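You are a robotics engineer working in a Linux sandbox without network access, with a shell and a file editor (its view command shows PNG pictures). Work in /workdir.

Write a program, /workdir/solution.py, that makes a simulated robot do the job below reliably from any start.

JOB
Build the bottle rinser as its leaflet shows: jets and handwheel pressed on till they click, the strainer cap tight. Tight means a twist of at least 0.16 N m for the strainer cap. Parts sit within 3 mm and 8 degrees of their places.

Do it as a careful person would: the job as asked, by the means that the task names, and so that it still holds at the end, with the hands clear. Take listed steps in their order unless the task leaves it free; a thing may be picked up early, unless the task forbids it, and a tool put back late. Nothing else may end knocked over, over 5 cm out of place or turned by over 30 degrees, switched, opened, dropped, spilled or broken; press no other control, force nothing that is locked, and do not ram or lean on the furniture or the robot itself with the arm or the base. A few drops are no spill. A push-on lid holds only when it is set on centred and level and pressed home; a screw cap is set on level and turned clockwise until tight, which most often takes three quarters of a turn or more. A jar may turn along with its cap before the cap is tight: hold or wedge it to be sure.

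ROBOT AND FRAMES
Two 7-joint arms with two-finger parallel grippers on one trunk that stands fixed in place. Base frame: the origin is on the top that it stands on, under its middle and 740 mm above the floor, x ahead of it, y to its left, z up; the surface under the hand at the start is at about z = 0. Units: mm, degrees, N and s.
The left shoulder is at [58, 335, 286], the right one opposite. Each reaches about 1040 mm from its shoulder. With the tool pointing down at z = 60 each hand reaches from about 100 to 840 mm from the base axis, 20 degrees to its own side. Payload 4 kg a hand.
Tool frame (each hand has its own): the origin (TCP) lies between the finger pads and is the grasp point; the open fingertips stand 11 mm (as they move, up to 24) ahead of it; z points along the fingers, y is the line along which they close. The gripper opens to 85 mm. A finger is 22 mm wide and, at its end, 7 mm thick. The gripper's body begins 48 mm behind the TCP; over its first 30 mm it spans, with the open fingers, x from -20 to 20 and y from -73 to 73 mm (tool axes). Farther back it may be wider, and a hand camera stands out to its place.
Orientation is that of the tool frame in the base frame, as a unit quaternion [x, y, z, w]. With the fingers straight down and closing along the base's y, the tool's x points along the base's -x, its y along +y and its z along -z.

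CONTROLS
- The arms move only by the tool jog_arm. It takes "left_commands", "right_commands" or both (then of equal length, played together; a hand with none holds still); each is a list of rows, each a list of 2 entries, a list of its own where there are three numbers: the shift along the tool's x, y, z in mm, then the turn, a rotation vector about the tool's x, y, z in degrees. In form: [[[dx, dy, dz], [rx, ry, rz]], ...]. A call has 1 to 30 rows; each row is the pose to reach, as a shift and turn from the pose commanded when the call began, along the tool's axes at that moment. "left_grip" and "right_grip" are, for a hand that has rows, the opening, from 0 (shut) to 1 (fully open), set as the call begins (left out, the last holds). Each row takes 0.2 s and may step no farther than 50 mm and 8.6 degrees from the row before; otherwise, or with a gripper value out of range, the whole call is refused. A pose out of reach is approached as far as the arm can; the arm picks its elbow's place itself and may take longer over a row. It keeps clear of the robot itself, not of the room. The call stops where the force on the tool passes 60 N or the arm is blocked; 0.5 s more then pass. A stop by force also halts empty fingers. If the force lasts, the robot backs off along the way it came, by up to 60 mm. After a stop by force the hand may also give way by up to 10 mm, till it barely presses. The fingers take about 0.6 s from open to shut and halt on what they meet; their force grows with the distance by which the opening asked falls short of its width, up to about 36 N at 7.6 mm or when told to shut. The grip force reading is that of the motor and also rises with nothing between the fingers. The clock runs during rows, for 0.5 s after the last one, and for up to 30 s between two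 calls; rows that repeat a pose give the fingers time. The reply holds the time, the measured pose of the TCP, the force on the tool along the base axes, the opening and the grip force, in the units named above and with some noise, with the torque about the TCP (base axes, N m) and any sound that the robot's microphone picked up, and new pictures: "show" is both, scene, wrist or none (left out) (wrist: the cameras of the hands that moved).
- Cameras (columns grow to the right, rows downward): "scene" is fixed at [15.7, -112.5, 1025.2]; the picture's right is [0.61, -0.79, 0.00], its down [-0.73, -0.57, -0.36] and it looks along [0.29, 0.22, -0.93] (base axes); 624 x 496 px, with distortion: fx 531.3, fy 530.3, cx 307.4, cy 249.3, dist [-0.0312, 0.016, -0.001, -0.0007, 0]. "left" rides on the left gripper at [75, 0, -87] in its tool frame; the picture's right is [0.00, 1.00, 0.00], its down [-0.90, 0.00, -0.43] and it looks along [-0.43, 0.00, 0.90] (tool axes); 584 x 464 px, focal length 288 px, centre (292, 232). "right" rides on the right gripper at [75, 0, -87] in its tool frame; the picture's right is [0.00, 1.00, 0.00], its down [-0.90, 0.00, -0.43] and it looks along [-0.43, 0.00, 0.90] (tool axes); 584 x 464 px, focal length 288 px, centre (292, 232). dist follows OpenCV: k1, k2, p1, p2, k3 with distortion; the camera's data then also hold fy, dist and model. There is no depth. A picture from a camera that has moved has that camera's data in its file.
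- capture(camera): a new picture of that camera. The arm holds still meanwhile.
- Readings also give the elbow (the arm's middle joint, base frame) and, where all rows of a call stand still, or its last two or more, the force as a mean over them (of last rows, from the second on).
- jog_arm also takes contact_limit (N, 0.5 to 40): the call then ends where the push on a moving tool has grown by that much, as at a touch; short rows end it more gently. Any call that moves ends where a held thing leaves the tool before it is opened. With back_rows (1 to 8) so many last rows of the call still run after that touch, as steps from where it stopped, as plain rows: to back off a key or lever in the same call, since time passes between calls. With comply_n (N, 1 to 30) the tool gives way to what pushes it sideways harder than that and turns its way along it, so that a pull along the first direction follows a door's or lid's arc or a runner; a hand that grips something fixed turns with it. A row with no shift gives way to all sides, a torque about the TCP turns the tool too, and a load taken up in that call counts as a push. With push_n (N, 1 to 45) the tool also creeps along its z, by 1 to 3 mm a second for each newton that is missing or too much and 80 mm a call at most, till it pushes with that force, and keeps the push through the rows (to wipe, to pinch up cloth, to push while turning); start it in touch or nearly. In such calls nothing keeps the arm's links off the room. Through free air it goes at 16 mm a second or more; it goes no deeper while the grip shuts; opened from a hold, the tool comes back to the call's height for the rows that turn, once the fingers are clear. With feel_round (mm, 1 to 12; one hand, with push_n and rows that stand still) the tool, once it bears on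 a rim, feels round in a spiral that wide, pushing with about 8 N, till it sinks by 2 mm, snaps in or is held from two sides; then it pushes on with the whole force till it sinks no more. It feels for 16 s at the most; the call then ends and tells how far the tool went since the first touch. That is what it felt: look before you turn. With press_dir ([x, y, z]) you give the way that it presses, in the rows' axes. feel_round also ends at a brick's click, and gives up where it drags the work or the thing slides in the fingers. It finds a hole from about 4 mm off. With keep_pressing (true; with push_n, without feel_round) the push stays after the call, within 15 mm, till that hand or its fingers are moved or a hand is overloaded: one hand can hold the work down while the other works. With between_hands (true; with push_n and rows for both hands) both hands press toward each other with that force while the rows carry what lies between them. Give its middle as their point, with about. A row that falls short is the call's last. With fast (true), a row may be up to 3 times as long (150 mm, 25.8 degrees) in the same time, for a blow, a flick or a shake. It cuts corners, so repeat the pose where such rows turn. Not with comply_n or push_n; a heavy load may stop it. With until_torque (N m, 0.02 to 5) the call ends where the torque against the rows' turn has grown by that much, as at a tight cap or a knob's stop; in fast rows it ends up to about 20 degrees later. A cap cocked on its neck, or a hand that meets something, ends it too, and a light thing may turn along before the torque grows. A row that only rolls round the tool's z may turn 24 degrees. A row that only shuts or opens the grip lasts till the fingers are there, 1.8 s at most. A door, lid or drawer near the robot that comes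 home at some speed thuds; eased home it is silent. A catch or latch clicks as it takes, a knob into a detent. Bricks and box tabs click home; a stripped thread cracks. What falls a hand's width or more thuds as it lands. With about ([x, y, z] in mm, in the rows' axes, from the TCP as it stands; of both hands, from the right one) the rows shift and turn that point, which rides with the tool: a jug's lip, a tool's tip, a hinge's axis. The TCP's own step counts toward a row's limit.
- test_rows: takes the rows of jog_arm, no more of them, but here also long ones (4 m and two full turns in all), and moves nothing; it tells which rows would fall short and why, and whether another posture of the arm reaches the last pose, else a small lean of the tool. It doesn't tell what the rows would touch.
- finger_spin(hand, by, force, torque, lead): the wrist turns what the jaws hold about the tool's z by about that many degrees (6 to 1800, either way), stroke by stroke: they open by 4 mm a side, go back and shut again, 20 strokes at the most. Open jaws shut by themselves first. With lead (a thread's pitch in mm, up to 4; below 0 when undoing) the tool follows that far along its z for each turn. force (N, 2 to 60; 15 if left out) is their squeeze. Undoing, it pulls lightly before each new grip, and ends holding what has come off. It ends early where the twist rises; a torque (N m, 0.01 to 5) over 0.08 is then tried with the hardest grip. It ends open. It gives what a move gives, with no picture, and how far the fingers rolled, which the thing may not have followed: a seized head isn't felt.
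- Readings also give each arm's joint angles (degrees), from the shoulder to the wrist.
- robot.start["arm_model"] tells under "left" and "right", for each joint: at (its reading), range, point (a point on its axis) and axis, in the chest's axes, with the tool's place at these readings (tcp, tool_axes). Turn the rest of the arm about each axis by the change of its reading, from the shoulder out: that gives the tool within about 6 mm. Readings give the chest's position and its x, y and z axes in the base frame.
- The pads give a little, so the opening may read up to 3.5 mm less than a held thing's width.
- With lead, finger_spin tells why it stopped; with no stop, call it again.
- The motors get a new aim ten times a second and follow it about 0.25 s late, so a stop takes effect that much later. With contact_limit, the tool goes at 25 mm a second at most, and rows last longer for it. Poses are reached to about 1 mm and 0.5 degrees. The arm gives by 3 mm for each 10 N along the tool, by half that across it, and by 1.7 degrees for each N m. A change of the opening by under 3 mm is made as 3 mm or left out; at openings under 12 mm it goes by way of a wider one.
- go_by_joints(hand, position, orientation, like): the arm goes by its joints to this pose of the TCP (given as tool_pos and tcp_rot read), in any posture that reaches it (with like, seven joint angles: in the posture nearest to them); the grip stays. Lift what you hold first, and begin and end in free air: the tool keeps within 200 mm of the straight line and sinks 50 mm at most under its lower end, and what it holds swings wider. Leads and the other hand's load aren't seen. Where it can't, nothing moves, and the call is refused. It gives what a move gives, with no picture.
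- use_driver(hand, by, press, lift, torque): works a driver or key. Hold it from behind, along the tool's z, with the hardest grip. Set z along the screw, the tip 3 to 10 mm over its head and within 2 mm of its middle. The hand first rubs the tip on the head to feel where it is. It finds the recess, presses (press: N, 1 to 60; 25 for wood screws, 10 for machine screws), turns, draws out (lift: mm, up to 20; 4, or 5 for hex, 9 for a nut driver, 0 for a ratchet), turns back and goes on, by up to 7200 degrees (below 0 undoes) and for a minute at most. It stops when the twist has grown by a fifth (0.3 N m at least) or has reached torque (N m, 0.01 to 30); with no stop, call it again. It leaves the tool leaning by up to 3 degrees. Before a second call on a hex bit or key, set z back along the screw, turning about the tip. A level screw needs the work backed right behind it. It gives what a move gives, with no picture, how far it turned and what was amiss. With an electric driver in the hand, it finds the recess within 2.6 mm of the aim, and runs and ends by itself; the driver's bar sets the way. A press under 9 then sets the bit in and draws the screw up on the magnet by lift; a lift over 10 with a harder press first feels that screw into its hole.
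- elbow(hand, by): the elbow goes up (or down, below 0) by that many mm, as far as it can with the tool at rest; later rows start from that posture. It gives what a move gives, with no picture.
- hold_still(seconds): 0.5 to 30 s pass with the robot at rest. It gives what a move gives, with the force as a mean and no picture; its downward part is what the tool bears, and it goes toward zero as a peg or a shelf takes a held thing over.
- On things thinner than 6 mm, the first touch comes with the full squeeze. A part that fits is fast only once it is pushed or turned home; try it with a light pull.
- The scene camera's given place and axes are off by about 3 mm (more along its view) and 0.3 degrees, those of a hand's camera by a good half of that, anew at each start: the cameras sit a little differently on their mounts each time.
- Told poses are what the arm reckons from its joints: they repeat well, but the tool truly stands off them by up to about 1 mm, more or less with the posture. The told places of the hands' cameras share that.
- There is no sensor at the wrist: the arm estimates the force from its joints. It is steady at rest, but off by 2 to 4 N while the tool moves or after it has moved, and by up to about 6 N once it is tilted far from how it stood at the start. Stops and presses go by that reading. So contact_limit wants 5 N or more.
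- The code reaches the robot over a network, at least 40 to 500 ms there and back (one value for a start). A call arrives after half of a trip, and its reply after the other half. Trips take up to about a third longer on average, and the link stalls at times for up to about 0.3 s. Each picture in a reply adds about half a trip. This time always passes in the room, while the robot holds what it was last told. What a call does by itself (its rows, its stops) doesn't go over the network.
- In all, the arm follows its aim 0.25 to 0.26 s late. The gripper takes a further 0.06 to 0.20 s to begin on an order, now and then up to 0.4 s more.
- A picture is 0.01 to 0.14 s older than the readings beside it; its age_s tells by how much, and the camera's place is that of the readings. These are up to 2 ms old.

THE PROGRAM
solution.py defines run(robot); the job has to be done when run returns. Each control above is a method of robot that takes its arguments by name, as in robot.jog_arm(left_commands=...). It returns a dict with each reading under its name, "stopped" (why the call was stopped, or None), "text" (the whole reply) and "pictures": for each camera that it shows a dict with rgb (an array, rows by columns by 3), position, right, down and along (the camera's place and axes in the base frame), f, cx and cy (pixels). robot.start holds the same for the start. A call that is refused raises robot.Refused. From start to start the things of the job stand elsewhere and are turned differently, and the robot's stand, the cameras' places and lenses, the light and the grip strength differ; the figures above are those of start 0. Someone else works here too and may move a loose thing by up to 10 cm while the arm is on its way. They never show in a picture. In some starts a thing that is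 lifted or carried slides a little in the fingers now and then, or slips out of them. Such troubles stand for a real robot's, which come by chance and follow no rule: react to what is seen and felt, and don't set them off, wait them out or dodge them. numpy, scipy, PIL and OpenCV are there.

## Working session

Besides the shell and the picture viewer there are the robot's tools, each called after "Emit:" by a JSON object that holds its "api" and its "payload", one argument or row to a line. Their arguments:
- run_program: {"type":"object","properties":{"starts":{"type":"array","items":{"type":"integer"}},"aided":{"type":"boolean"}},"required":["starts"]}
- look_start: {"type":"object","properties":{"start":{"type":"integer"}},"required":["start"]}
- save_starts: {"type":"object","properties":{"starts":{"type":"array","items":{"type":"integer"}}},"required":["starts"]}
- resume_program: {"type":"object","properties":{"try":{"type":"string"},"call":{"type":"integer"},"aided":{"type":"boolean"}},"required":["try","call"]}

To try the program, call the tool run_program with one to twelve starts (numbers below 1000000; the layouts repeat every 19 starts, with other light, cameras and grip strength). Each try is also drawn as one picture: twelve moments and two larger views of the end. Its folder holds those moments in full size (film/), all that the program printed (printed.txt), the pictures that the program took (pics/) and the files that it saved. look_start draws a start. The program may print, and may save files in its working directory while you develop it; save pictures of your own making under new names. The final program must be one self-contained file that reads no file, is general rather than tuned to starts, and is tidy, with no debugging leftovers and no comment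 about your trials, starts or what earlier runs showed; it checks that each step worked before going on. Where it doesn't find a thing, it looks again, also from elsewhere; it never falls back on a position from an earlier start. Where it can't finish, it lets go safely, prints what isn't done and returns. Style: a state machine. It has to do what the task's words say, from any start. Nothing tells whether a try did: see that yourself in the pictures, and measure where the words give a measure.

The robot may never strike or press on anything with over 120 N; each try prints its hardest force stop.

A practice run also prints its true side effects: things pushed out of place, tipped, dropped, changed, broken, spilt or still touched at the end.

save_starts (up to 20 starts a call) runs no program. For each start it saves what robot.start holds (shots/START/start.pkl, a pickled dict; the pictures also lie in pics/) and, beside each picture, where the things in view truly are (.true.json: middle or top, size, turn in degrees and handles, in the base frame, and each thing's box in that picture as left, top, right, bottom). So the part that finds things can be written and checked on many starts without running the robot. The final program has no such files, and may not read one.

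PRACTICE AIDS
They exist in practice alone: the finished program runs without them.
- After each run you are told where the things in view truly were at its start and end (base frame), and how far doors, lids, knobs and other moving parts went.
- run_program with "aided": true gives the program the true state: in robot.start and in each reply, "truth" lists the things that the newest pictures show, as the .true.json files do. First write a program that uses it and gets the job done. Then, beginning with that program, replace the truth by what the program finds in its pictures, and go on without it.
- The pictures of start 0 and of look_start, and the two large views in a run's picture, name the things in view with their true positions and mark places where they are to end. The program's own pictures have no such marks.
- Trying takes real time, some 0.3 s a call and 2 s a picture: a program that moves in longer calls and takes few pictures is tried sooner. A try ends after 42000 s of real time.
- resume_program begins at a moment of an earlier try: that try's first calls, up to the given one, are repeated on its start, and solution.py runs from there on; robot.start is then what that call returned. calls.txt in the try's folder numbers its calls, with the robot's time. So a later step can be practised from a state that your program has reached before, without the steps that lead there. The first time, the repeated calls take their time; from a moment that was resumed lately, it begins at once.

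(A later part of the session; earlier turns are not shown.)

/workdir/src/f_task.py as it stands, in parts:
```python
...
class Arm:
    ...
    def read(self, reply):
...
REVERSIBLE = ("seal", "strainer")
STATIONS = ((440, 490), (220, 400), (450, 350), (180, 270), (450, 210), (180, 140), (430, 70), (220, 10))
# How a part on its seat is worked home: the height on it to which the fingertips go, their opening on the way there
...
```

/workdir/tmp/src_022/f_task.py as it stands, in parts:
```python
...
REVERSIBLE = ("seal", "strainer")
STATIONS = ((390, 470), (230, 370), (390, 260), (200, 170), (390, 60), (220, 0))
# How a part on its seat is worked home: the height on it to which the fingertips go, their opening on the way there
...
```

```bash
cd /workdir && python3 - <<'E'
import re
p='src/f_task.py'; s=open(p).read()
old="STATIONS = ((390, 470), (230, 370), (390, 260), (200, 170), (390, 60), (220, 0))"
new="STATIONS = ((440, 490), (220, 400), (450, 350), (180, 270), (450, 210), (180, 140), (430, 70), (220, 10))"
assert old in s or new in s
open(p,'w').write(s.replace(old,new))
E
grep -n "^STATIONS" src/f_task.py; sed -i 's/^DROP=.*/DROP=0.0/' devwrap.py; ./mk; cp -r src tmp/src_030 ; cat src/a_geom.py src/b_shapes.py
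```

```text
174:STATIONS = ((440, 490), (220, 400), (450, 350), (180, 270), (450, 210), (180, 140), (430, 70), (220, 10))
2290 solution.py
import enum
import functools
import heapq
import re
from collections import namedtuple

import cv2
import numpy as np
from scipy import ndimage
from scipy.spatial.transform import Rotation

UP = np.array([0.0, 0.0, 1.0])
HANDS = ("left", "right")
SIDE = {"left": 1.0, "right": -1.0}


# ---------------------------------------------------------------- geometry

def unit(v):
    v = np.asarray(v, float)
    return v / np.maximum(np.linalg.norm(v, axis=-1, keepdims=True), 1e-9)


def turn(axis, degrees):
    """Rotation matrices about a unit axis; both arguments may be batches."""
    vec = np.asarray(axis, float) * np.radians(degrees)[..., None]
    return Rotation.from_rotvec(vec.reshape(-1, 3)).as_matrix().reshape(vec.shape + (3,))


def heading(degrees):
    a = np.radians(degrees)
    return np.stack([np.cos(a), np.sin(a), np.zeros_like(a)], -1)


def angle(a, b):
    return np.degrees(np.arccos(np.clip(np.sum(unit(a) * unit(b), -1), -1, 1)))


def frame(z, hint=(1.0, 0.0, 0.0)):
    """Axes (as columns) with the given z, and x as near to the hint as can be."""
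    x = np.asarray(hint, float) - np.dot(hint, z) * z
    if np.linalg.norm(x) < 1e-6:
        x = np.cross(z, (0.3, 0.9, 0.1))
    x = unit(x)
    return np.stack([x, np.cross(z, x), z], 1)


def align(a, b):
    """The least rotation that takes direction a to direction b."""
    axis = np.cross(a, b)
    return turn(unit(axis) if np.linalg.norm(axis) > 1e-9 else frame(a)[:, 0], angle(a, b))


def tool_axes(yaw, pitch=0.0):
    """Fingers down, camera toward the heading yaw; pitch swings the fingers toward the camera's side."""
    return turn(UP, yaw) @ turn((0.0, -1.0, 0.0), pitch) @ np.diag([1.0, -1.0, -1.0])


def wrap(degrees):
    return (degrees + 180.0) % 360.0 - 180.0


def segment_distance(points, a, b):
    ab = b - a
    t = np.clip(np.sum((points - a) * ab, -1) / np.maximum(np.sum(ab * ab, -1), 1e-9), 0, 1)
    return np.linalg.norm(points - a - t[..., None] * ab, axis=-1)


# ---------------------------------------------------------------- arm kinematics

class Chain:
    """Forward and inverse kinematics of one arm, from the robot's own model of it."""

    SWIVELS = np.arange(-100.0, 101.0, 10.0)
    # The joint at which a link begins, a share of the link's length, and the arm's radius there.
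    BALLS = np.array([(1, 0.5, 50), (1, 0.67, 50), (1, 0.83, 55), (1, 1, 60), (3, 0.2, 50), (3, 0.4, 45), (3, 0.6, 45),
                      (3, 0.8, 45), (3, 1, 48), (5, 0.18, 45), (5, 0.36, 42), (5, 0.55, 85), (5, 0.75, 90), (5, 0.95, 55)])
    LINKS = 11

    def __init__(self, model, chest):
        points = np.array(list(model["point"]) + [model["tcp"]], float) + chest
        axes = unit(model["axis"])
        tool = np.array(model["tool_axes"], float).T
        for j, reading in enumerate(model["at"]):
            undo = turn(axes[j], -reading)
            points[j + 1:] = (points[j + 1:] - points[j]) @ undo.T + points[j]
            axes[j + 1:] = axes[j + 1:] @ undo.T
            tool = undo @ tool
        self.points, self.axes = points, axes
        self.tool = Rotation.from_matrix(tool).as_matrix()
        self.range = np.array(model["range"], float)
        self.signs = np.sign(axes.sum(1))
        self.shoulder = np.array([points[0, 0], points[0, 1], points[1, 2]])
        self.upper, self.fore, self.hand = np.diff(points[[1, 3, 5, 7], 2])

    def forward(self, q):
        """Joint places with the TCP last, joint axes, and tool axes, for a batch of postures."""
        q = np.atleast_2d(q)
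        rot = np.tile(np.eye(3), (len(q), 1, 1))
        places, axes = [np.tile(self.points[0], (len(q), 1))], []
        for j in range(7):
            axes.append(rot @ self.axes[j])
            rot = rot @ turn(self.axes[j], q[:, j])
            places.append(places[-1] + rot @ (self.points[j + 1] - self.points[j]))
        return np.stack(places, 1), np.stack(axes, 1), rot @ self.tool

    def follow(self, q, pos, rot, rounds=3):
        """The postures near q that reach the pose, and how far they miss it."""
        q = np.array(np.atleast_2d(q), float)
        for _ in range(rounds):
            places, axes, now = self.forward(q)
            twist = Rotation.from_matrix(rot @ now.transpose(0, 2, 1)).as_rotvec()
            error = np.concatenate([pos - places[:, 7], 300.0 * twist], 1)
            jac = np.concatenate([np.cross(axes, places[:, 7:] - places[:, :7]), 300.0 * axes], 2)
            gram = jac.transpose(0, 2, 1) @ jac + 25.0 * np.eye(6)
            q += np.degrees(jac @ np.linalg.solve(gram, error[..., None]))[..., 0].clip(-20, 20)
        return q, np.linalg.norm(pos - self.forward(q)[0][:, 7], axis=1)

    def balls(self, q):
        """Balls (x, y, z, radius) round the upper arm, the forearm, the wrist and the gripper."""
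        places = self.forward(q)[0]
        link, share, radius = self.BALLS.T
        start, end = places[:, link.astype(int)], places[:, link.astype(int) + 2]
        centres = start + share[:, None] * (end - start)
        return np.dstack([centres, np.broadcast_to(radius, centres.shape[:2])])

    def margin(self, q):
        return np.minimum(q - self.range[:, 0], self.range[:, 1] - q).min(-1)

    def postures(self, pos, rot):
        """Postures within the joints' ranges that reach a pose, over all elbow places and flips."""
        wrist = pos - self.hand * rot[:, 2]
        span = np.linalg.norm(wrist - self.shoulder)
        along = (self.upper ** 2 - self.fore ** 2 + span ** 2) / (2 * span)
        if abs(along) >= self.upper:
            return np.zeros((0, 7))
        line = (wrist - self.shoulder) / span
        rim = turn(line, self.SWIVELS) @ frame(line, UP)[:, 0]
        elbow = self.shoulder + along * line + np.sqrt(self.upper ** 2 - along ** 2) * rim
        chain, angles = np.eye(3), []
        for direction in (unit(elbow - self.shoulder), unit(wrist - elbow), rot[:, 2]):
            local = (direction[..., None, :] @ chain)[..., 0, :]
            angles += [np.degrees(np.arctan2(local[:, 1], local[:, 0])), angle(local, UP)]
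            chain = chain @ turn(UP, angles[-2]) @ turn((0.0, 1.0, 0.0), angles[-1])
        rest = chain.transpose(0, 2, 1) @ rot @ self.tool.T
        q = np.stack(angles + [np.degrees(np.arctan2(rest[:, 1, 0], rest[:, 0, 0]))], 1)
        q = np.concatenate([q, q * (1, -1, 1, 1, 1, 1, 1) + (180, 0, 180, 0, 0, 0, 0)])
        q = np.concatenate([q, q * (1, 1, 1, 1, 1, -1, 1) + (0, 0, 0, 0, 180, 0, 180)])
        q = wrap(q * self.signs)
        q = q[self.margin(q) > -3.0]
        if not len(q):
            return q
        q, miss = self.follow(q, pos, rot)
        return q[(miss < 1.0) & (self.margin(q) > 0.0)]


# ---------------------------------------------------------------- shapes

class Lathe:
    """A body of revolution about z.

    A profile row is (radius, height, weight of the edge there, colour of the face that follows),
    going round counterclockwise.
    """

    def __init__(self, profile):
        self.rz = np.array([row[:2] for row in profile], float)
        self.edge_weights = [row[2] for row in profile]
        self.colours = [row[3] for row in profile]
        self.radius, self.height = self.rz.max(0)
        self.middle = np.array([0.0, 0.0, self.height / 2])
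        solid = np.zeros((int(self.height * 4) + 9, int(self.radius * 4) + 9), np.uint8)
        cv2.fillPoly(solid, [np.round(self.rz * 4 + 4).astype(np.int32)], 1)
        solid[:, :4] = solid[:, 4:5]
        self.solid = cv2.erode(solid, np.ones((3, 3), np.uint8)) > 0
        self.skin = self.faces(1.2)[0]
        self.seen = {}

    def sides(self):
        for a, b, colour in zip(self.rz, np.roll(self.rz, -1, 0), self.colours):
            if a[0] + b[0] > 0:
                yield a, b, unit((b[1] - a[1], a[0] - b[0])), colour

    @staticmethod
    def circle(r, z, step):
        count = max(8, 4 * int(np.ceil(np.pi * r / 2 / step)))
        spokes = heading(np.arange(count) * 360.0 / count)
        return r * spokes + z * UP, spokes

    def faces(self, step):
        points, normals, colours = [], [], []
        for a, b, normal, colour in self.sides():
            count = int(np.ceil(np.linalg.norm(b - a) / step))
            for r, z in a + (np.arange(count)[:, None] + 0.5) / count * (b - a):
                ring, spokes = self.circle(r, z, step)
                points.append(ring)
                normals.append(normal[0] * spokes + normal[1] * UP)
                colours += [colour] * len(ring)
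        return np.concatenate(points), np.concatenate(normals), np.array(colours)

    def depth(self, axis):
        """How far the body reaches below its middle, when its axis points a given way."""
        return float(np.max(self.rz[:, 0] * np.hypot(*axis[:2]) - (self.rz[:, 1] - self.middle[2]) * axis[2]))

    def visible(self, points, eye):
        reach = np.arange(1.0, np.hypot(2 * self.radius, self.height), 1.0)
        path = points[:, None] + unit(eye - points)[:, None] * reach[:, None]
        row = np.clip(np.round(path[..., 2] * 4 + 4).astype(int), 0, self.solid.shape[0] - 1)
        col = np.clip(np.round(np.hypot(path[..., 0], path[..., 1]) * 4 + 4).astype(int), 0, self.solid.shape[1] - 1)
        return ~self.solid[row, col].any(1)

    def trace(self, eye):
        """The edges and coloured faces that an eye in the x-z plane sees."""
        step = 2.5
        points, tangents, weights = [], [], []
        for (r, z), weight in zip(self.rz, self.edge_weights):
            if weight:
                ring, spokes = self.circle(r, z, min(step, r / 3))
                points.append(ring)
                tangents.append(np.cross(UP, spokes))
                weights.append(np.full(len(ring), weight))
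        for a, b, normal, _ in self.sides():
            count = int(round(np.linalg.norm(b - a) / step))
            if normal[0] < 0.1 or not count:
                continue
            r, z = (a + (np.arange(count)[:, None] + 0.5) / count * (b - a)).T
            cosine = (r - normal[1] * (eye[2] - z) / normal[0]) / max(eye[0], 1e-6)
            keep = np.abs(cosine) < 1
            for sign in (-1, 1):
                spokes = heading(sign * np.degrees(np.arccos(cosine[keep])))
                points.append(r[keep, None] * spokes + z[keep, None] * UP)
                tangents.append(normal[0] * UP - normal[1] * spokes)
                weights.append(np.ones(len(spokes)))
        points, tangents, weights = map(np.concatenate, (points, tangents, weights))
        keep = self.visible(points, eye)
        spots, normals, colours = self.faces(4.0)
        facing = np.sum(normals * unit(eye - spots), 1)
        shown = (facing > 0.4) & (colours != "")
        shown[shown] = self.visible(spots[shown], eye)
        return points[keep], tangents[keep], weights[keep], spots[shown], colours[shown]

    def outline(self, eye):
        """Edge points, their tangents and weights, then face points and their colours."""
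        offset = eye - self.middle
        key = int(round(angle(offset, UP) / 2)), int(round(6 * np.log(np.linalg.norm(offset))))
        if key not in self.seen:
            tilt = np.radians(2.0 * key[0])
            self.seen[key] = self.trace(self.middle + np.exp(key[1] / 6) * np.array([np.sin(tilt), 0, np.cos(tilt)]))
        points, tangents, weights, spots, colours = self.seen[key]
        spin = frame(UP, eye).T
        return points @ spin, tangents @ spin, weights, spots @ spin, colours


class Wire:
    """A shape made of straight edges, with bodies of revolution standing on it."""

    def __init__(self, corners, step, posts=()):
        corners = np.array(corners, float)
        points, tangents = [], []
        for a, b in zip(corners, np.roll(corners, -1, 0)):
            count = int(np.linalg.norm(b - a) / step)
            points.append(a + (np.arange(count)[:, None] + 0.5) / count * (b - a))
            tangents.append(np.tile(unit(b - a), (count, 1)))
        self.corners, self.posts = corners, posts
        self.points, self.tangents = np.concatenate(points), np.concatenate(tangents)
        self.middle = corners.mean(0)

    def outline(self, eye):
        found = [(self.points, self.tangents, np.full(len(self.points), 0.5 if self.posts else 1.0))]
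        for post, place in self.posts:
            points, tangents, weights = post.outline(eye - place)[:3]
            found.append((points + place, tangents, weights))
        return tuple(map(np.concatenate, zip(*found))) + (np.zeros((0, 3)), np.array([]))


def rectangle(dx, dy, z=0.0):
    return [(-dx, -dy, z), (dx, -dy, z), (dx, dy, z), (-dx, dy, z)]


# The base's frame lies in the middle of its plate's top, the board's in the middle of its top.
PLATE_Z, RACK_Z, BOARD_Z = 38.0, 28.0, 12.0
BOSS = Lathe([(0, 0, 0, ""), (9, 0, 0.5, ""), (9, 11.7, 0.5, ""), (8, 12.2, 0, ""), (4.1, 12.2, 1, ""), (4.1, 2, 0, ""),
              (0, 2, 0, "")])
HOUSING = Lathe([(0, 0, 0, ""), (19.1, 0, 0.5, ""), (19.1, 11.5, 0.5, ""), (12.7, 12, 0, ""), (12.7, 21.4, 0.7, ""),
                 (12, 22.4, 0, ""), (10.2, 22.4, 0.7, ""), (10.2, 4, 0, ""), (0, 4, 0, "")])
STEM = Lathe([(0, 0, 0, ""), (3.5, 0, 0.5, ""), (3.5, 9.7, 1, ""), (0, 9.7, 0, "")])
BOSS_PLACES = [np.array([x, y, 0.0]) for x in (42.95, -42.95) for y in (70.75, -15.15)]
HOUSING_PLACE = np.array([44.85, -87.7, 0.0])
STEM_PLACE = np.array([-42.85, -87.7, 10.0])


def base_shape(fitted=()):
    """The base with parts (shape, place) fitted on it; each stands in for what it covers."""
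    bare = [(BOSS, place) for place in BOSS_PLACES] + [(HOUSING, HOUSING_PLACE), (STEM, STEM_PLACE)]
    posts = {tuple(place[:2]): (shape, place) for shape, place in [*bare, *fitted]}
    return Wire(rectangle(81.5, 112.4, -1.5), 4.0, list(posts.values()))


SHAPES = {
    "strainer": Lathe([(5.6, 0, 1, "pale"), (9, 0, 1, ""), (9, 3.7, 0.5, ""), (8.6, 3.7, 0, "dim"), (8.6, 30.3, 0, ""),
                       (9, 30.3, 0.5, ""), (9, 34, 1, "pale"), (5.6, 34, 1, "dim")]),
    "cap": Lathe([(13.5, 0, 1, ""), (17.2, 0, 1, "dark"), (17.2, 26, 0.7, ""), (15.3, 28, 0.4, "plain"), (0, 28, 0, ""),
                  (0, 24, 0, "dark"), (13.5, 24, 0, "dark")]),
    "handwheel": Lathe([(3.5, 0, 0.3, "red"), (9.5, 0, 0.6, "red"), (9.5, 10, 0, "red"), (17.3, 10, 1, "red"),
                        (17.3, 22, 1, "red"), (0, 22, 0, ""), (0, 11, 0, ""), (3.5, 11, 0, "")]),
    "seal": Lathe([(10.4, 0, 0, "blue"), (16.2, 0, 0, ""), (16.7, 0.4, 1, "blue"), (17, 8.5, 1, ""), (16.4, 9, 0, "blue"),
                   (10.4, 9, 0, ""), (9.3, 8.1, 0.5, "blue"), (9.4, 1.5, 0.4, "")]),
    "cone": Lathe([(9.2, 0, 0.3, "white"), (17.3, 0, 0.7, "white"), (26, 12.5, 0.2, "white"), (26, 28, 1, "white"),
                   (23, 28, 1, ""), (23, 14, 0, ""), (15.5, 5, 0, ""), (9.2, 5, 0.7, "")]),
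    "jet": Lathe([(0, 0, 0, ""), (3.6, 0, 0.3, ""), (3.6, 11, 0, "grey"), (12, 11, 1, "grey"), (12, 14, 0.7, "grey"),
                  (9.5, 15.5, 0, "grey"), (6.5, 15.5, 0, "grey"), (6.5, 67, 1, "orange"), (6.9, 74.5, 0, "orange"),
                  (2.6, 80, 0.7, ""), (0, 80, 0, "")]),
    "base": base_shape(),
    "board": Wire(rectangle(130, 350), 10.0),
    "leaflet": Wire([(0, -210, 2), (188, -210, 262), (188, 210, 262), (0, 210, 2)], 8.0),
}


class Thing:
    """A shape at a pose."""

    def __init__(self, kind, pos, rot, shape=None):
        self.kind, self.shape = kind, shape or SHAPES[kind]
        self.pos, self.rot = np.array(pos, float), np.array(rot, float)
        self.score, self.setbacks = 0.0, 0

    @classmethod
    def about(cls, kind, centre, axis):
        return cls(kind, centre - SHAPES[kind].middle[2] * axis, frame(axis))

    @property
    def axis(self):
        return self.rot[:, 2]

    @property
    def centre(self):
        return self.at(self.shape.middle)

    def at(self, local):
        return self.pos + np.asarray(local, float) @ self.rot.T

    def moved(self, pos, rot):
        return Thing(self.kind, pos + rot @ self.pos, rot @ self.rot, self.shape)

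    def seen_from(self, pos, rot):
        return self.moved(-pos @ rot, rot.T)

    def shifted(self, shift):
        return Thing(self.kind, self.pos + shift, self.rot, self.shape)

    def flipped(self):
        return Thing.about(self.kind, self.centre, -self.axis)

    def hides(self, points, eye):
        """Which points a part hides from an eye, taking it as a row of balls; a seal is seen through."""
        height = self.shape.height
        radius = 8.0 if self.kind == "jet" else self.shape.radius + 1
        heights = np.linspace(min(radius, height / 2), max(height - radius, height / 2), int(height / radius) + 1)
        balls = self.pos + heights[:, None] * self.axis
        hidden = (segment_distance(balls[:, None], eye, points) < radius).any(0)
        if self.kind == "seal":
            hidden &= (segment_distance(self.at([[(0, 0, 0)], [(0, 0, height)]]), eye, points) > 8.2).any(0)
        return hidden

    def outline(self, eye):
        points, tangents, weights, spots, colours = self.shape.outline((eye - self.pos) @ self.rot)
        return self.at(points), tangents @ self.rot.T, weights, self.at(spots), colours


def finger_reach(width):
    """How far the fingertips stand ahead of the TCP at an opening."""
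    return np.sqrt(57.5 ** 2 - (width / 2 - 5.7) ** 2) - 33.0


def finger_boxes(width, opened=None):
    """Boxes (low and high corner, tool frame) round pads, fingers and links, from one opening to a wider one."""
    opened = opened or width
    tip, inner, outer = finger_reach(width), width / 2, opened / 2
    boxes = [((-11, inner, tip - 37.5), (11, outer + 7.5, tip)),
             ((-8, outer + 7.5, tip - 37.5), (8, outer + 13, tip - 8)),
             ((-15, inner, tip - 48), (15, outer + 22, tip - 37.5)),
             ((-19, min(inner, 10), -50), (19, outer + 36, tip - 45)),
             ((-20, 0, -98), (20, max(68, outer + 32), -50))]
    boxes += [((lo[0], -hi[1], lo[2]), (hi[0], -lo[1], hi[2])) for lo, hi in boxes]
    return np.array(boxes, float)


WRIST_BOXES = np.array([((-35, -35, -200), (35, 35, -98)), ((-57, -19, -123), (-30, 19, -84)),
                        ((60, -16, -118), (97, 16, -82)), ((35, -46, -172), (82, 46, -143))], float)
```

Emit:
{"api": "run_program", "payload": {
  "starts": [1901,1904,1905,1906,1908],
  "aided": true
}}

```text
start 1901: the program ran to its end; ended at 1425 s after 610 calls; force stops 0; side effects: none; picture: runs/030_start1901/film.png
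truly, at the start (base frame, mm): cup seal middle [262.0, 280.0, 17.0], turned -81.0 degrees; neck cone middle [218.0, 378.0, 14.0], turned -129.0 degrees; cup seal middle [76.0, 185.0, 5.0], turned 92.0 degrees; neck cone middle [295.0, 173.0, 26.0], turned -90.0 degrees; cup seal middle [329.0, 339.0, 17.0], turned 4.0 degrees; neck cone middle [424.0, 287.0, 26.0], turned -93.0 degrees; cup seal middle [307.0, -162.0, 17.0], turned -90.0 degrees; neck cone middle [380.0, 173.0, 26.0], turned -90.0 degrees; mesh strainer middle [233.0, -176.0, 29.0], turned 85.0 degrees; spray jet middle [359.0, -172.0, 22.0], turned 142.0 degrees; spray jet middle [407.0, -37.0, 22.0], turned 150.0 degrees; spray jet middle [355.0, -237.0, 22.0], turned 130.0 degrees; spray jet middle [276.0, -297.0, 22.0], turned -141.0 degrees; strainer cap middle [274.0, -377.0, 17.0], turned -3.0 degrees; valve handwheel middle [185.0, -220.0, 23.0], turned -13.0 degrees; rinser leaflet middle [560.0, -95.0, 133.0], turned -87.0 degrees
truly, at the end (base frame, mm): neck cone middle [234.0, 70.0, 61.0], turned -131.0 degrees; cup seal middle [234.0, 70.0, 43.0], turned 122.0 degrees; neck cone middle [320.0, 70.0, 61.0], turned 40.0 degrees; cup seal middle [234.0, -16.0, 43.0], turned -56.0 degrees; neck cone middle [234.0, -16.0, 61.0], turned -77.0 degrees; cup seal middle [320.0, 70.0, 43.0], turned -20.0 degrees; neck cone middle [320.0, -16.0, 61.0], turned 8.0 degrees; spray jet middle [234.0, 70.0, 81.0], turned 170.0 degrees; spray jet middle [234.0, -16.0, 80.0], turned 142.0 degrees; spray jet middle [320.0, -16.0, 81.0], turned 162.0 degrees; spray jet middle [320.0, 70.0, 81.0], turned 141.0 degrees; strainer cap middle [322.0, -88.0, 64.0], turned -106.0 degrees; valve handwheel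 middle [235.0, -88.0, 59.0], turned -3.0 degrees; blue work t-shirt middle [305.0, 568.0, 44.0], its own corners (two of the hem, then the upper outer ends) [[399.0, 577.0, 5.0], [294.0, 548.0, 2.0], [385.0, 697.0, 12.0], [374.0, 508.0, 1.0]], the middle of its top edge [194.0, 600.0, 5.0], 12% lying open
the rinser is built
calls 610 t 1424.5 real 2376 cpu 92 {'survey': 1, 'choose': 16, 'inspect': 15, 'pick': 15, 'carry': 19, 'insert': 15, 'engage': 7, 'leave': 15, 'examine': 20, 'secure': 5, 'offer': 4, 'take': 4, 'finish': 1}

start 1904: the program ran to its end; ended at 1208 s after 617 calls; force stops 0; side effects: none; picture: runs/030_start1904/film.png
truly, at the start (base frame, mm): cup seal middle [212.0, 293.0, 14.0], turned -103.0 degrees; neck cone middle [321.0, 254.0, 26.0], turned 167.0 degrees; cup seal middle [272.0, 339.0, 17.0], turned 131.0 degrees; neck cone middle [345.0, 173.0, 26.0], turned -90.0 degrees; cup seal middle [241.0, 193.0, 17.0], turned 140.0 degrees; neck cone middle [459.0, 288.0, 26.0], turned -128.0 degrees; cup seal middle [357.0, -162.0, 17.0], turned -90.0 degrees; neck cone middle [453.0, 188.0, 26.0], turned -5.0 degrees; mesh strainer middle [245.0, -180.0, 29.0], turned -57.0 degrees; spray jet middle [487.0, 78.0, 17.0], turned 50.0 degrees; spray jet middle [403.0, -174.0, 22.0], turned -159.0 degrees; spray jet middle [372.0, -398.0, 10.0], turned 124.0 degrees; spray jet middle [430.0, -358.0, 16.0], turned -97.0 degrees; strainer cap middle [362.0, -248.0, 26.0], turned 16.0 degrees; valve handwheel middle [179.0, -125.0, 11.0], turned 68.0 degrees; rinser leaflet middle [633.0, -24.0, 133.0], turned -90.0 degrees
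truly, at the end (base frame, mm): neck cone middle [371.0, -16.0, 61.0], turned 122.0 degrees; neck cone middle [285.0, -16.0, 61.0], turned 30.0 degrees; cup seal middle [284.0, -16.0, 43.0], turned 91.0 degrees; neck cone middle [284.0, 70.0, 61.0], turned -88.0 degrees; cup seal middle [370.0, 70.0, 43.0], turned -40.0 degrees; neck cone middle [371.0, 70.0, 61.0], turned -9.0 degrees; spray jet middle [370.0, -16.0, 80.0], turned 166.0 degrees; spray jet middle [370.0, 70.0, 80.0], turned 158.0 degrees; spray jet middle [285.0, -16.0, 81.0], turned 75.0 degrees; spray jet middle [284.0, 70.0, 80.0], turned 163.0 degrees; strainer cap middle [372.0, -88.0, 64.0], turned 10.0 degrees; valve handwheel middle [285.0, -88.0, 59.0], turned 29.0 degrees; blue work t-shirt middle [355.0, 568.0, 44.0], its own corners (two of the hem, then the upper outer ends) [[449.0, 577.0, 5.0], [344.0, 548.0, 2.0], [435.0, 697.0, 12.0], [424.0, 508.0, 1.0]], the middle of its top edge [244.0, 600.0, 5.0], 12% lying open
the rinser is built
calls 617 t 1208.0 real 2140 cpu 89 {'survey': 1, 'choose': 16, 'inspect': 15, 'pick': 15, 'carry': 19, 'insert': 15, 'engage': 7, 'leave': 15, 'examine': 21, 'secure': 6, 'offer': 4, 'take': 4, 'finish': 1}

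start 1905: the program ran to its end; ended at 1381 s after 584 calls; force stops 0; side effects: none; picture: runs/030_start1905/film.png
truly, at the start (base frame, mm): cup seal middle [329.0, 305.0, 17.0], turned 24.0 degrees; neck cone middle [289.0, 416.0, 20.0], turned -165.0 degrees; cup seal middle [153.0, 418.0, 5.0], turned -153.0 degrees; neck cone middle [295.0, 223.0, 26.0], turned -90.0 degrees; cup seal middle [132.0, 195.0, 5.0], turned -85.0 degrees; neck cone middle [422.0, 328.0, 26.0], turned -115.0 degrees; cup seal middle [326.0, -137.0, 17.0], turned -178.0 degrees; neck cone middle [372.0, 234.0, 26.0], turned -169.0 degrees; mesh strainer middle [133.0, -73.0, 17.0], turned 83.0 degrees; spray jet middle [408.0, 172.0, 19.0], turned -92.0 degrees; spray jet middle [395.0, -132.0, 57.0], turned -90.0 degrees; spray jet middle [375.0, -264.0, 22.0], turned -132.0 degrees; spray jet middle [346.0, -308.0, 16.0], turned -143.0 degrees; strainer cap middle [278.0, -186.0, 26.0], turned -177.0 degrees; valve handwheel middle [266.0, -282.0, 23.0], turned 88.0 degrees; rinser leaflet middle [577.0, 75.0, 133.0], turned -91.0 degrees
truly, at the end (base frame, mm): neck cone middle [234.0, 120.0, 61.0], turned 167.0 degrees; cup seal middle [234.0, 120.0, 43.0], turned -162.0 degrees; neck cone middle [235.0, 34.0, 61.0], turned -91.0 degrees; cup seal middle [234.0, 34.0, 43.0], turned -164.0 degrees; neck cone middle [320.0, 35.0, 61.0], turned -161.0 degrees; cup seal middle [320.0, 121.0, 43.0], turned -28.0 degrees; neck cone middle [319.0, 120.0, 61.0], turned 123.0 degrees; spray jet middle [320.0, 34.0, 80.0], turned 144.0 degrees; spray jet middle [320.0, 120.0, 80.0], turned 10.0 degrees; spray jet middle [234.0, 120.0, 81.0], turned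 -107.0 degrees; spray jet middle [234.0, 35.0, 81.0], turned -148.0 degrees; strainer cap middle [322.0, -38.0, 64.0], turned 156.0 degrees; valve handwheel middle [235.0, -38.0, 59.0], turned -152.0 degrees; blue work t-shirt middle [305.0, 618.0, 44.0], its own corners (two of the hem, then the upper outer ends) [[399.0, 627.0, 5.0], [294.0, 598.0, 2.0], [385.0, 747.0, 12.0], [374.0, 558.0, 1.0]], the middle of its top edge [194.0, 650.0, 5.0], 12% lying open
the rinser is built
calls 584 t 1381.0 real 2349 cpu 107 {'survey': 1, 'choose': 16, 'inspect': 15, 'pick': 15, 'carry': 17, 'insert': 15, 'engage': 7, 'leave': 15, 'examine': 20, 'secure': 5, 'offer': 2, 'take': 2, 'finish': 1}

start 1906: the program ran to its end; ended at 1282 s after 598 calls; force stops 0; side effects: none; picture: runs/030_start1906/film.png
truly, at the start (base frame, mm): cup seal middle [263.0, 338.0, 17.0], turned -13.0 degrees; neck cone middle [198.0, 190.0, 20.0], turned -69.0 degrees; cup seal middle [358.0, 334.0, 17.0], turned 18.0 degrees; neck cone middle [331.0, 153.0, 26.0], turned -90.0 degrees; cup seal middle [62.0, 142.0, 5.0], turned -68.0 degrees; neck cone middle [461.0, 283.0, 26.0], turned 168.0 degrees; cup seal middle [357.0, -162.0, 17.0], turned -90.0 degrees; neck cone middle [444.0, 161.0, 26.0], turned 86.0 degrees; mesh strainer middle [300.0, -194.0, 29.0], turned 31.0 degrees; spray jet middle [500.0, 83.0, 10.0], turned 21.0 degrees; spray jet middle [406.0, -177.0, 22.0], turned 149.0 degrees; spray jet middle [350.0, -386.0, 10.0], turned -94.0 degrees; spray jet middle [395.0, -308.0, 22.0], turned 111.0 degrees; strainer cap middle [399.0, -237.0, 26.0], turned -7.0 degrees; valve handwheel middle [248.0, -216.0, 23.0], turned -72.0 degrees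; rinser leaflet middle [622.0, -13.0, 133.0], turned -87.0 degrees
truly, at the end (base frame, mm): cup seal middle [284.0, -16.0, 43.0], turned 137.0 degrees; neck cone middle [284.0, 70.0, 61.0], turned -25.0 degrees; neck cone middle [370.0, 70.0, 61.0], turned -4.0 degrees; cup seal middle [284.0, 70.0, 43.0], turned -67.0 degrees; neck cone middle [284.0, -16.0, 61.0], turned 153.0 degrees; cup seal middle [371.0, 70.0, 43.0], turned -150.0 degrees; neck cone middle [370.0, -16.0, 61.0], turned -7.0 degrees; spray jet middle [283.0, -16.0, 81.0], turned -102.0 degrees; spray jet middle [284.0, 70.0, 80.0], turned 163.0 degrees; spray jet middle [370.0, -16.0, 81.0], turned -14.0 degrees; spray jet middle [370.0, 70.0, 80.0], turned 163.0 degrees; strainer cap middle [372.0, -88.0, 64.0], turned 37.0 degrees; valve handwheel middle [285.0, -88.0, 59.0], turned 28.0 degrees; blue work t-shirt middle [355.0, 568.0, 44.0], its own corners (two of the hem, then the upper outer ends) [[449.0, 577.0, 5.0], [344.0, 548.0, 2.0], [435.0, 697.0, 12.0], [424.0, 508.0, 1.0]], the middle of its top edge [244.0, 600.0, 5.0], 12% lying open
the rinser is built
calls 598 t 1281.9 real 2122 cpu 105 {'survey': 1, 'choose': 16, 'inspect': 15, 'pick': 15, 'carry': 19, 'insert': 15, 'engage': 7, 'leave': 15, 'examine': 20, 'secure': 5, 'offer': 4, 'take': 4, 'finish': 1}

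start 1908: the program ran to its end; ended at 1401 s after 733 calls; force stops 0; side effects: none; picture: runs/030_start1908/film.png
truly, at the start (base frame, mm): cup seal middle [134.0, 222.0, 5.0], turned -140.0 degrees; neck cone middle [339.0, 295.0, 26.0], turned -60.0 degrees; cup seal middle [205.0, 179.0, 11.0], turned 16.0 degrees; neck cone middle [335.0, 212.0, 26.0], turned 94.0 degrees; cup seal middle [278.0, 225.0, 17.0], turned 180.0 degrees; neck cone middle [432.0, 328.0, 26.0], turned -123.0 degrees; cup seal middle [399.0, -222.0, 17.0], turned -72.0 degrees; neck cone middle [438.0, 215.0, 26.0], turned -175.0 degrees; mesh strainer middle [237.0, -294.0, 29.0], turned -23.0 degrees; spray jet middle [488.0, -60.0, 10.0], turned -161.0 degrees; spray jet middle [497.0, -204.0, 10.0], turned 9.0 degrees; spray jet middle [347.0, -238.0, 22.0], turned 70.0 degrees; spray jet middle [356.0, -325.0, 22.0], turned -166.0 degrees; strainer cap middle [408.0, -337.0, 26.0], turned -121.0 degrees; valve handwheel middle [298.0, -301.0, 23.0], turned -104.0 degrees; rinser leaflet middle [626.0, 10.0, 133.0], turned -89.0 degrees
truly, at the end (base frame, mm): cup seal middle [285.0, -17.0, 43.0], turned 151.0 degrees; neck cone middle [370.0, 71.0, 61.0], turned 60.0 degrees; neck cone middle [285.0, -16.0, 61.0], turned 26.0 degrees; neck cone middle [285.0, 70.0, 61.0], turned 149.0 degrees; cup seal middle [370.0, 70.0, 43.0], turned 137.0 degrees; neck cone middle [370.0, -16.0, 61.0], turned 169.0 degrees; spray jet middle [370.0, -16.0, 80.0], turned -179.0 degrees; spray jet middle [284.0, -16.0, 80.0], turned -148.0 degrees; spray jet middle [284.0, 70.0, 81.0], turned 73.0 degrees; spray jet middle [370.0, 70.0, 80.0], turned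 -131.0 degrees; strainer cap middle [373.0, -88.0, 64.0], turned -119.0 degrees; valve handwheel middle [286.0, -88.0, 59.0], turned -125.0 degrees; blue work t-shirt middle [355.0, 568.0, 44.0], its own corners (two of the hem, then the upper outer ends) [[449.0, 577.0, 5.0], [344.0, 548.0, 2.0], [435.0, 697.0, 12.0], [424.0, 508.0, 1.0]], the middle of its top edge [244.0, 600.0, 5.0], 12% lying open
carry: stopped (left hand): the held thing left the tool; the commanded pose is now the measured one
recover: the cone isn't in the fingers
the rinser is built
calls 733 t 1400.7 real 2250 cpu 155 {'survey': 3, 'choose': 24, 'inspect': 18, 'pick': 16, 'carry': 20, 'insert': 15, 'engage': 7, 'leave': 15, 'examine': 21, 'secure': 6, 'search': 3, 'recover': 2, 'offer': 4, 'take': 4, 'finish': 1}
```

```bash
cd /workdir && cat lg && grep -n -E "TROUBLE|SURVEY|SEARCH|RECOVER|update" runs/030_start1908/log.txt | cut -c1-330 | sed -n 1,70p
```

```text
#!/bin/bash
# lg RUN from to : compact log;  B=1 brief (no jogs without stops, no base lines)
d=/workdir/runs/$1; [ -d $d ] || d=$(ls -d /workdir/runs/$1* | head -1)
awk -v a=${2:-0} -v b=${3:-99999} '$1>=a && $1<=b' $d/log.txt | grep -v "^ *[0-9]* *[0-9.]*       go_ [lr]  \[.*w [0-9.]* $" | sed -e "s/'contact_limit': /cl/; s/'[a-z]*_grip': /grip/; s/ (\(left\|right\) hand)//; s/the force on the tool changed by.*/touch/; s/the [a-z]* tool went since the first touch/went/; s/it sank and bears.*/sank/; s/the held thing left the tool.*/LEFT/; s/stopped in row/row/; s/   */ /g; s/^ //" | { if [ -n "$B" ]; then grep -v "jog [lr].* w [0-9.]* $" | grep -v " base True\| update {} [0-9.]*s$\| CHOOSE \| CARRY \| INSPECT \| RECOVER "; else cat; fi; } | cut -d' ' -f1,3- | cut -c1-${W:-170}
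1:   0    0.0 SURVEY left None None
37:  59  161.9    update {} 57.5s ('jet', [356, -324, 23], 0.68) ('jet', [347, -238, 23], 0.65) ('jet', [497, -203, 11], 0.59) ('jet', [488, -60, 11], 0.57) ('seal', [135, 221, 4], 0.97) ('seal', [278, 225, 17], 0.94) ('seal', [400, -222, 17], 0.93) ('seal', [205, 179, 12], 0.84) ('hand', [298, -301, 23], 0.78) ('cap', [408, -33
43:  64  206.0    update {} 0.1s
77:  90  243.1    update {} 0.1s
125: 128  381.0    update {} 3.2s
162: 157  432.8    update {} 0.2s
210: 196  486.7    update {} 2.5s
258: 235  549.7    update {'seal': 1} 0.1s
260: 235  549.7 SEARCH left seal [-43.  -15.2]
265: 243  562.8    update {'seal': 1} 0.4s ('jet', [497, -203, 11], 0.57) ('jet', [488, -60, 11], 0.57) ('seal', [135, 222, 4], 0.97) ('cone', [439, 215, 26], 0.93) ('cone', [339, 295, 26], 0.93) ('cone', [335, 212, 26], 0.93) ('cone', [432, 327, 26], 0.92) ('jet', [353, -311, 23], 0.71) ('jet', [335, -232, 24], 0.71)
270: 247  568.1    update {'seal': 1} 0.1s
314: 281  613.5 SURVEY left seal [-43.  -15.2]
334: 316  671.7    update {} 1.8s ('jet', [497, -203, 11], 0.57) ('jet', [488, -59, 10], 0.6) ('cone', [438, 215, 26], 0.96) ('cone', [339, 295, 26], 0.94) ('cone', [335, 212, 26], 0.93) ('cone', [432, 328, 26], 0.95) ('jet', [352, -311, 23], 0.67) ('jet', [335, -232, 22], 0.64) ('seal', [206, 179, 11], 0.89)
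340: 321  689.6    update {'seal': 1} 0.4s
342: 321  689.6 SEARCH left seal [-43.   70.8]
347: 329  703.0    update {'seal': 1} 0.8s ('jet', [497, -203, 11], 0.57) ('jet', [488, -59, 10], 0.6) ('cone', [439, 215, 26], 0.94) ('cone', [339, 295, 26], 0.93) ('cone', [335, 212, 26], 0.94) ('cone', [432, 328, 26], 0.95) ('jet', [352, -311, 23], 0.67) ('jet', [335, -232, 22], 0.64)
349: 329  703.0 SURVEY left seal [-43.   70.8]
369: 364  757.0    update {} 1.9s ('jet', [497, -203, 11], 0.6) ('jet', [488, -60, 11], 0.54) ('cone', [438, 214, 27], 0.95) ('cone', [339, 295, 26], 0.93) ('cone', [335, 211, 26], 0.93) ('cone', [432, 327, 26], 0.94) ('jet', [352, -311, 23], 0.68) ('jet', [335, -232, 23], 0.62) ('seal', [205, 178, 11], 0.9)
375: 369  775.2    update {} 0.1s
421: 406  828.5    update {} 0.1s
453: 431  857.1    update {} 0.1s
485: 456  892.8    update {} 0.1s
519: 483  935.8    update {} 0.1s
532: 493  950.5 !! TROUBLE stopped (left hand): the held thing left the tool; the commanded pose is now the measured one
533: 493  950.5 RECOVER left cone [-43.   70.8]
537: 496  953.0 !! TROUBLE the cone isn't in the fingers
538: 496  953.0 RECOVER left cone [-43.   70.8]
541: 497  954.3 SEARCH left cone [-43.   70.8]
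546: 505  962.2    update {} 0.3s ('jet', [497, -203, 11], 0.6) ('jet', [488, -60, 11], 0.54) ('jet', [352, -311, 23], 0.68) ('jet', [335, -232, 23], 0.62) ('cone', [414, 286, 26], 0.96)
551: 509  965.8    update {} 0.1s
585: 536 1009.1    update {} 0.1s
640: 581 1104.5    update {} 0.1s
696: 627 1180.7    update {} 0.1s
755: 676 1293.8    update {} 0.1s
```

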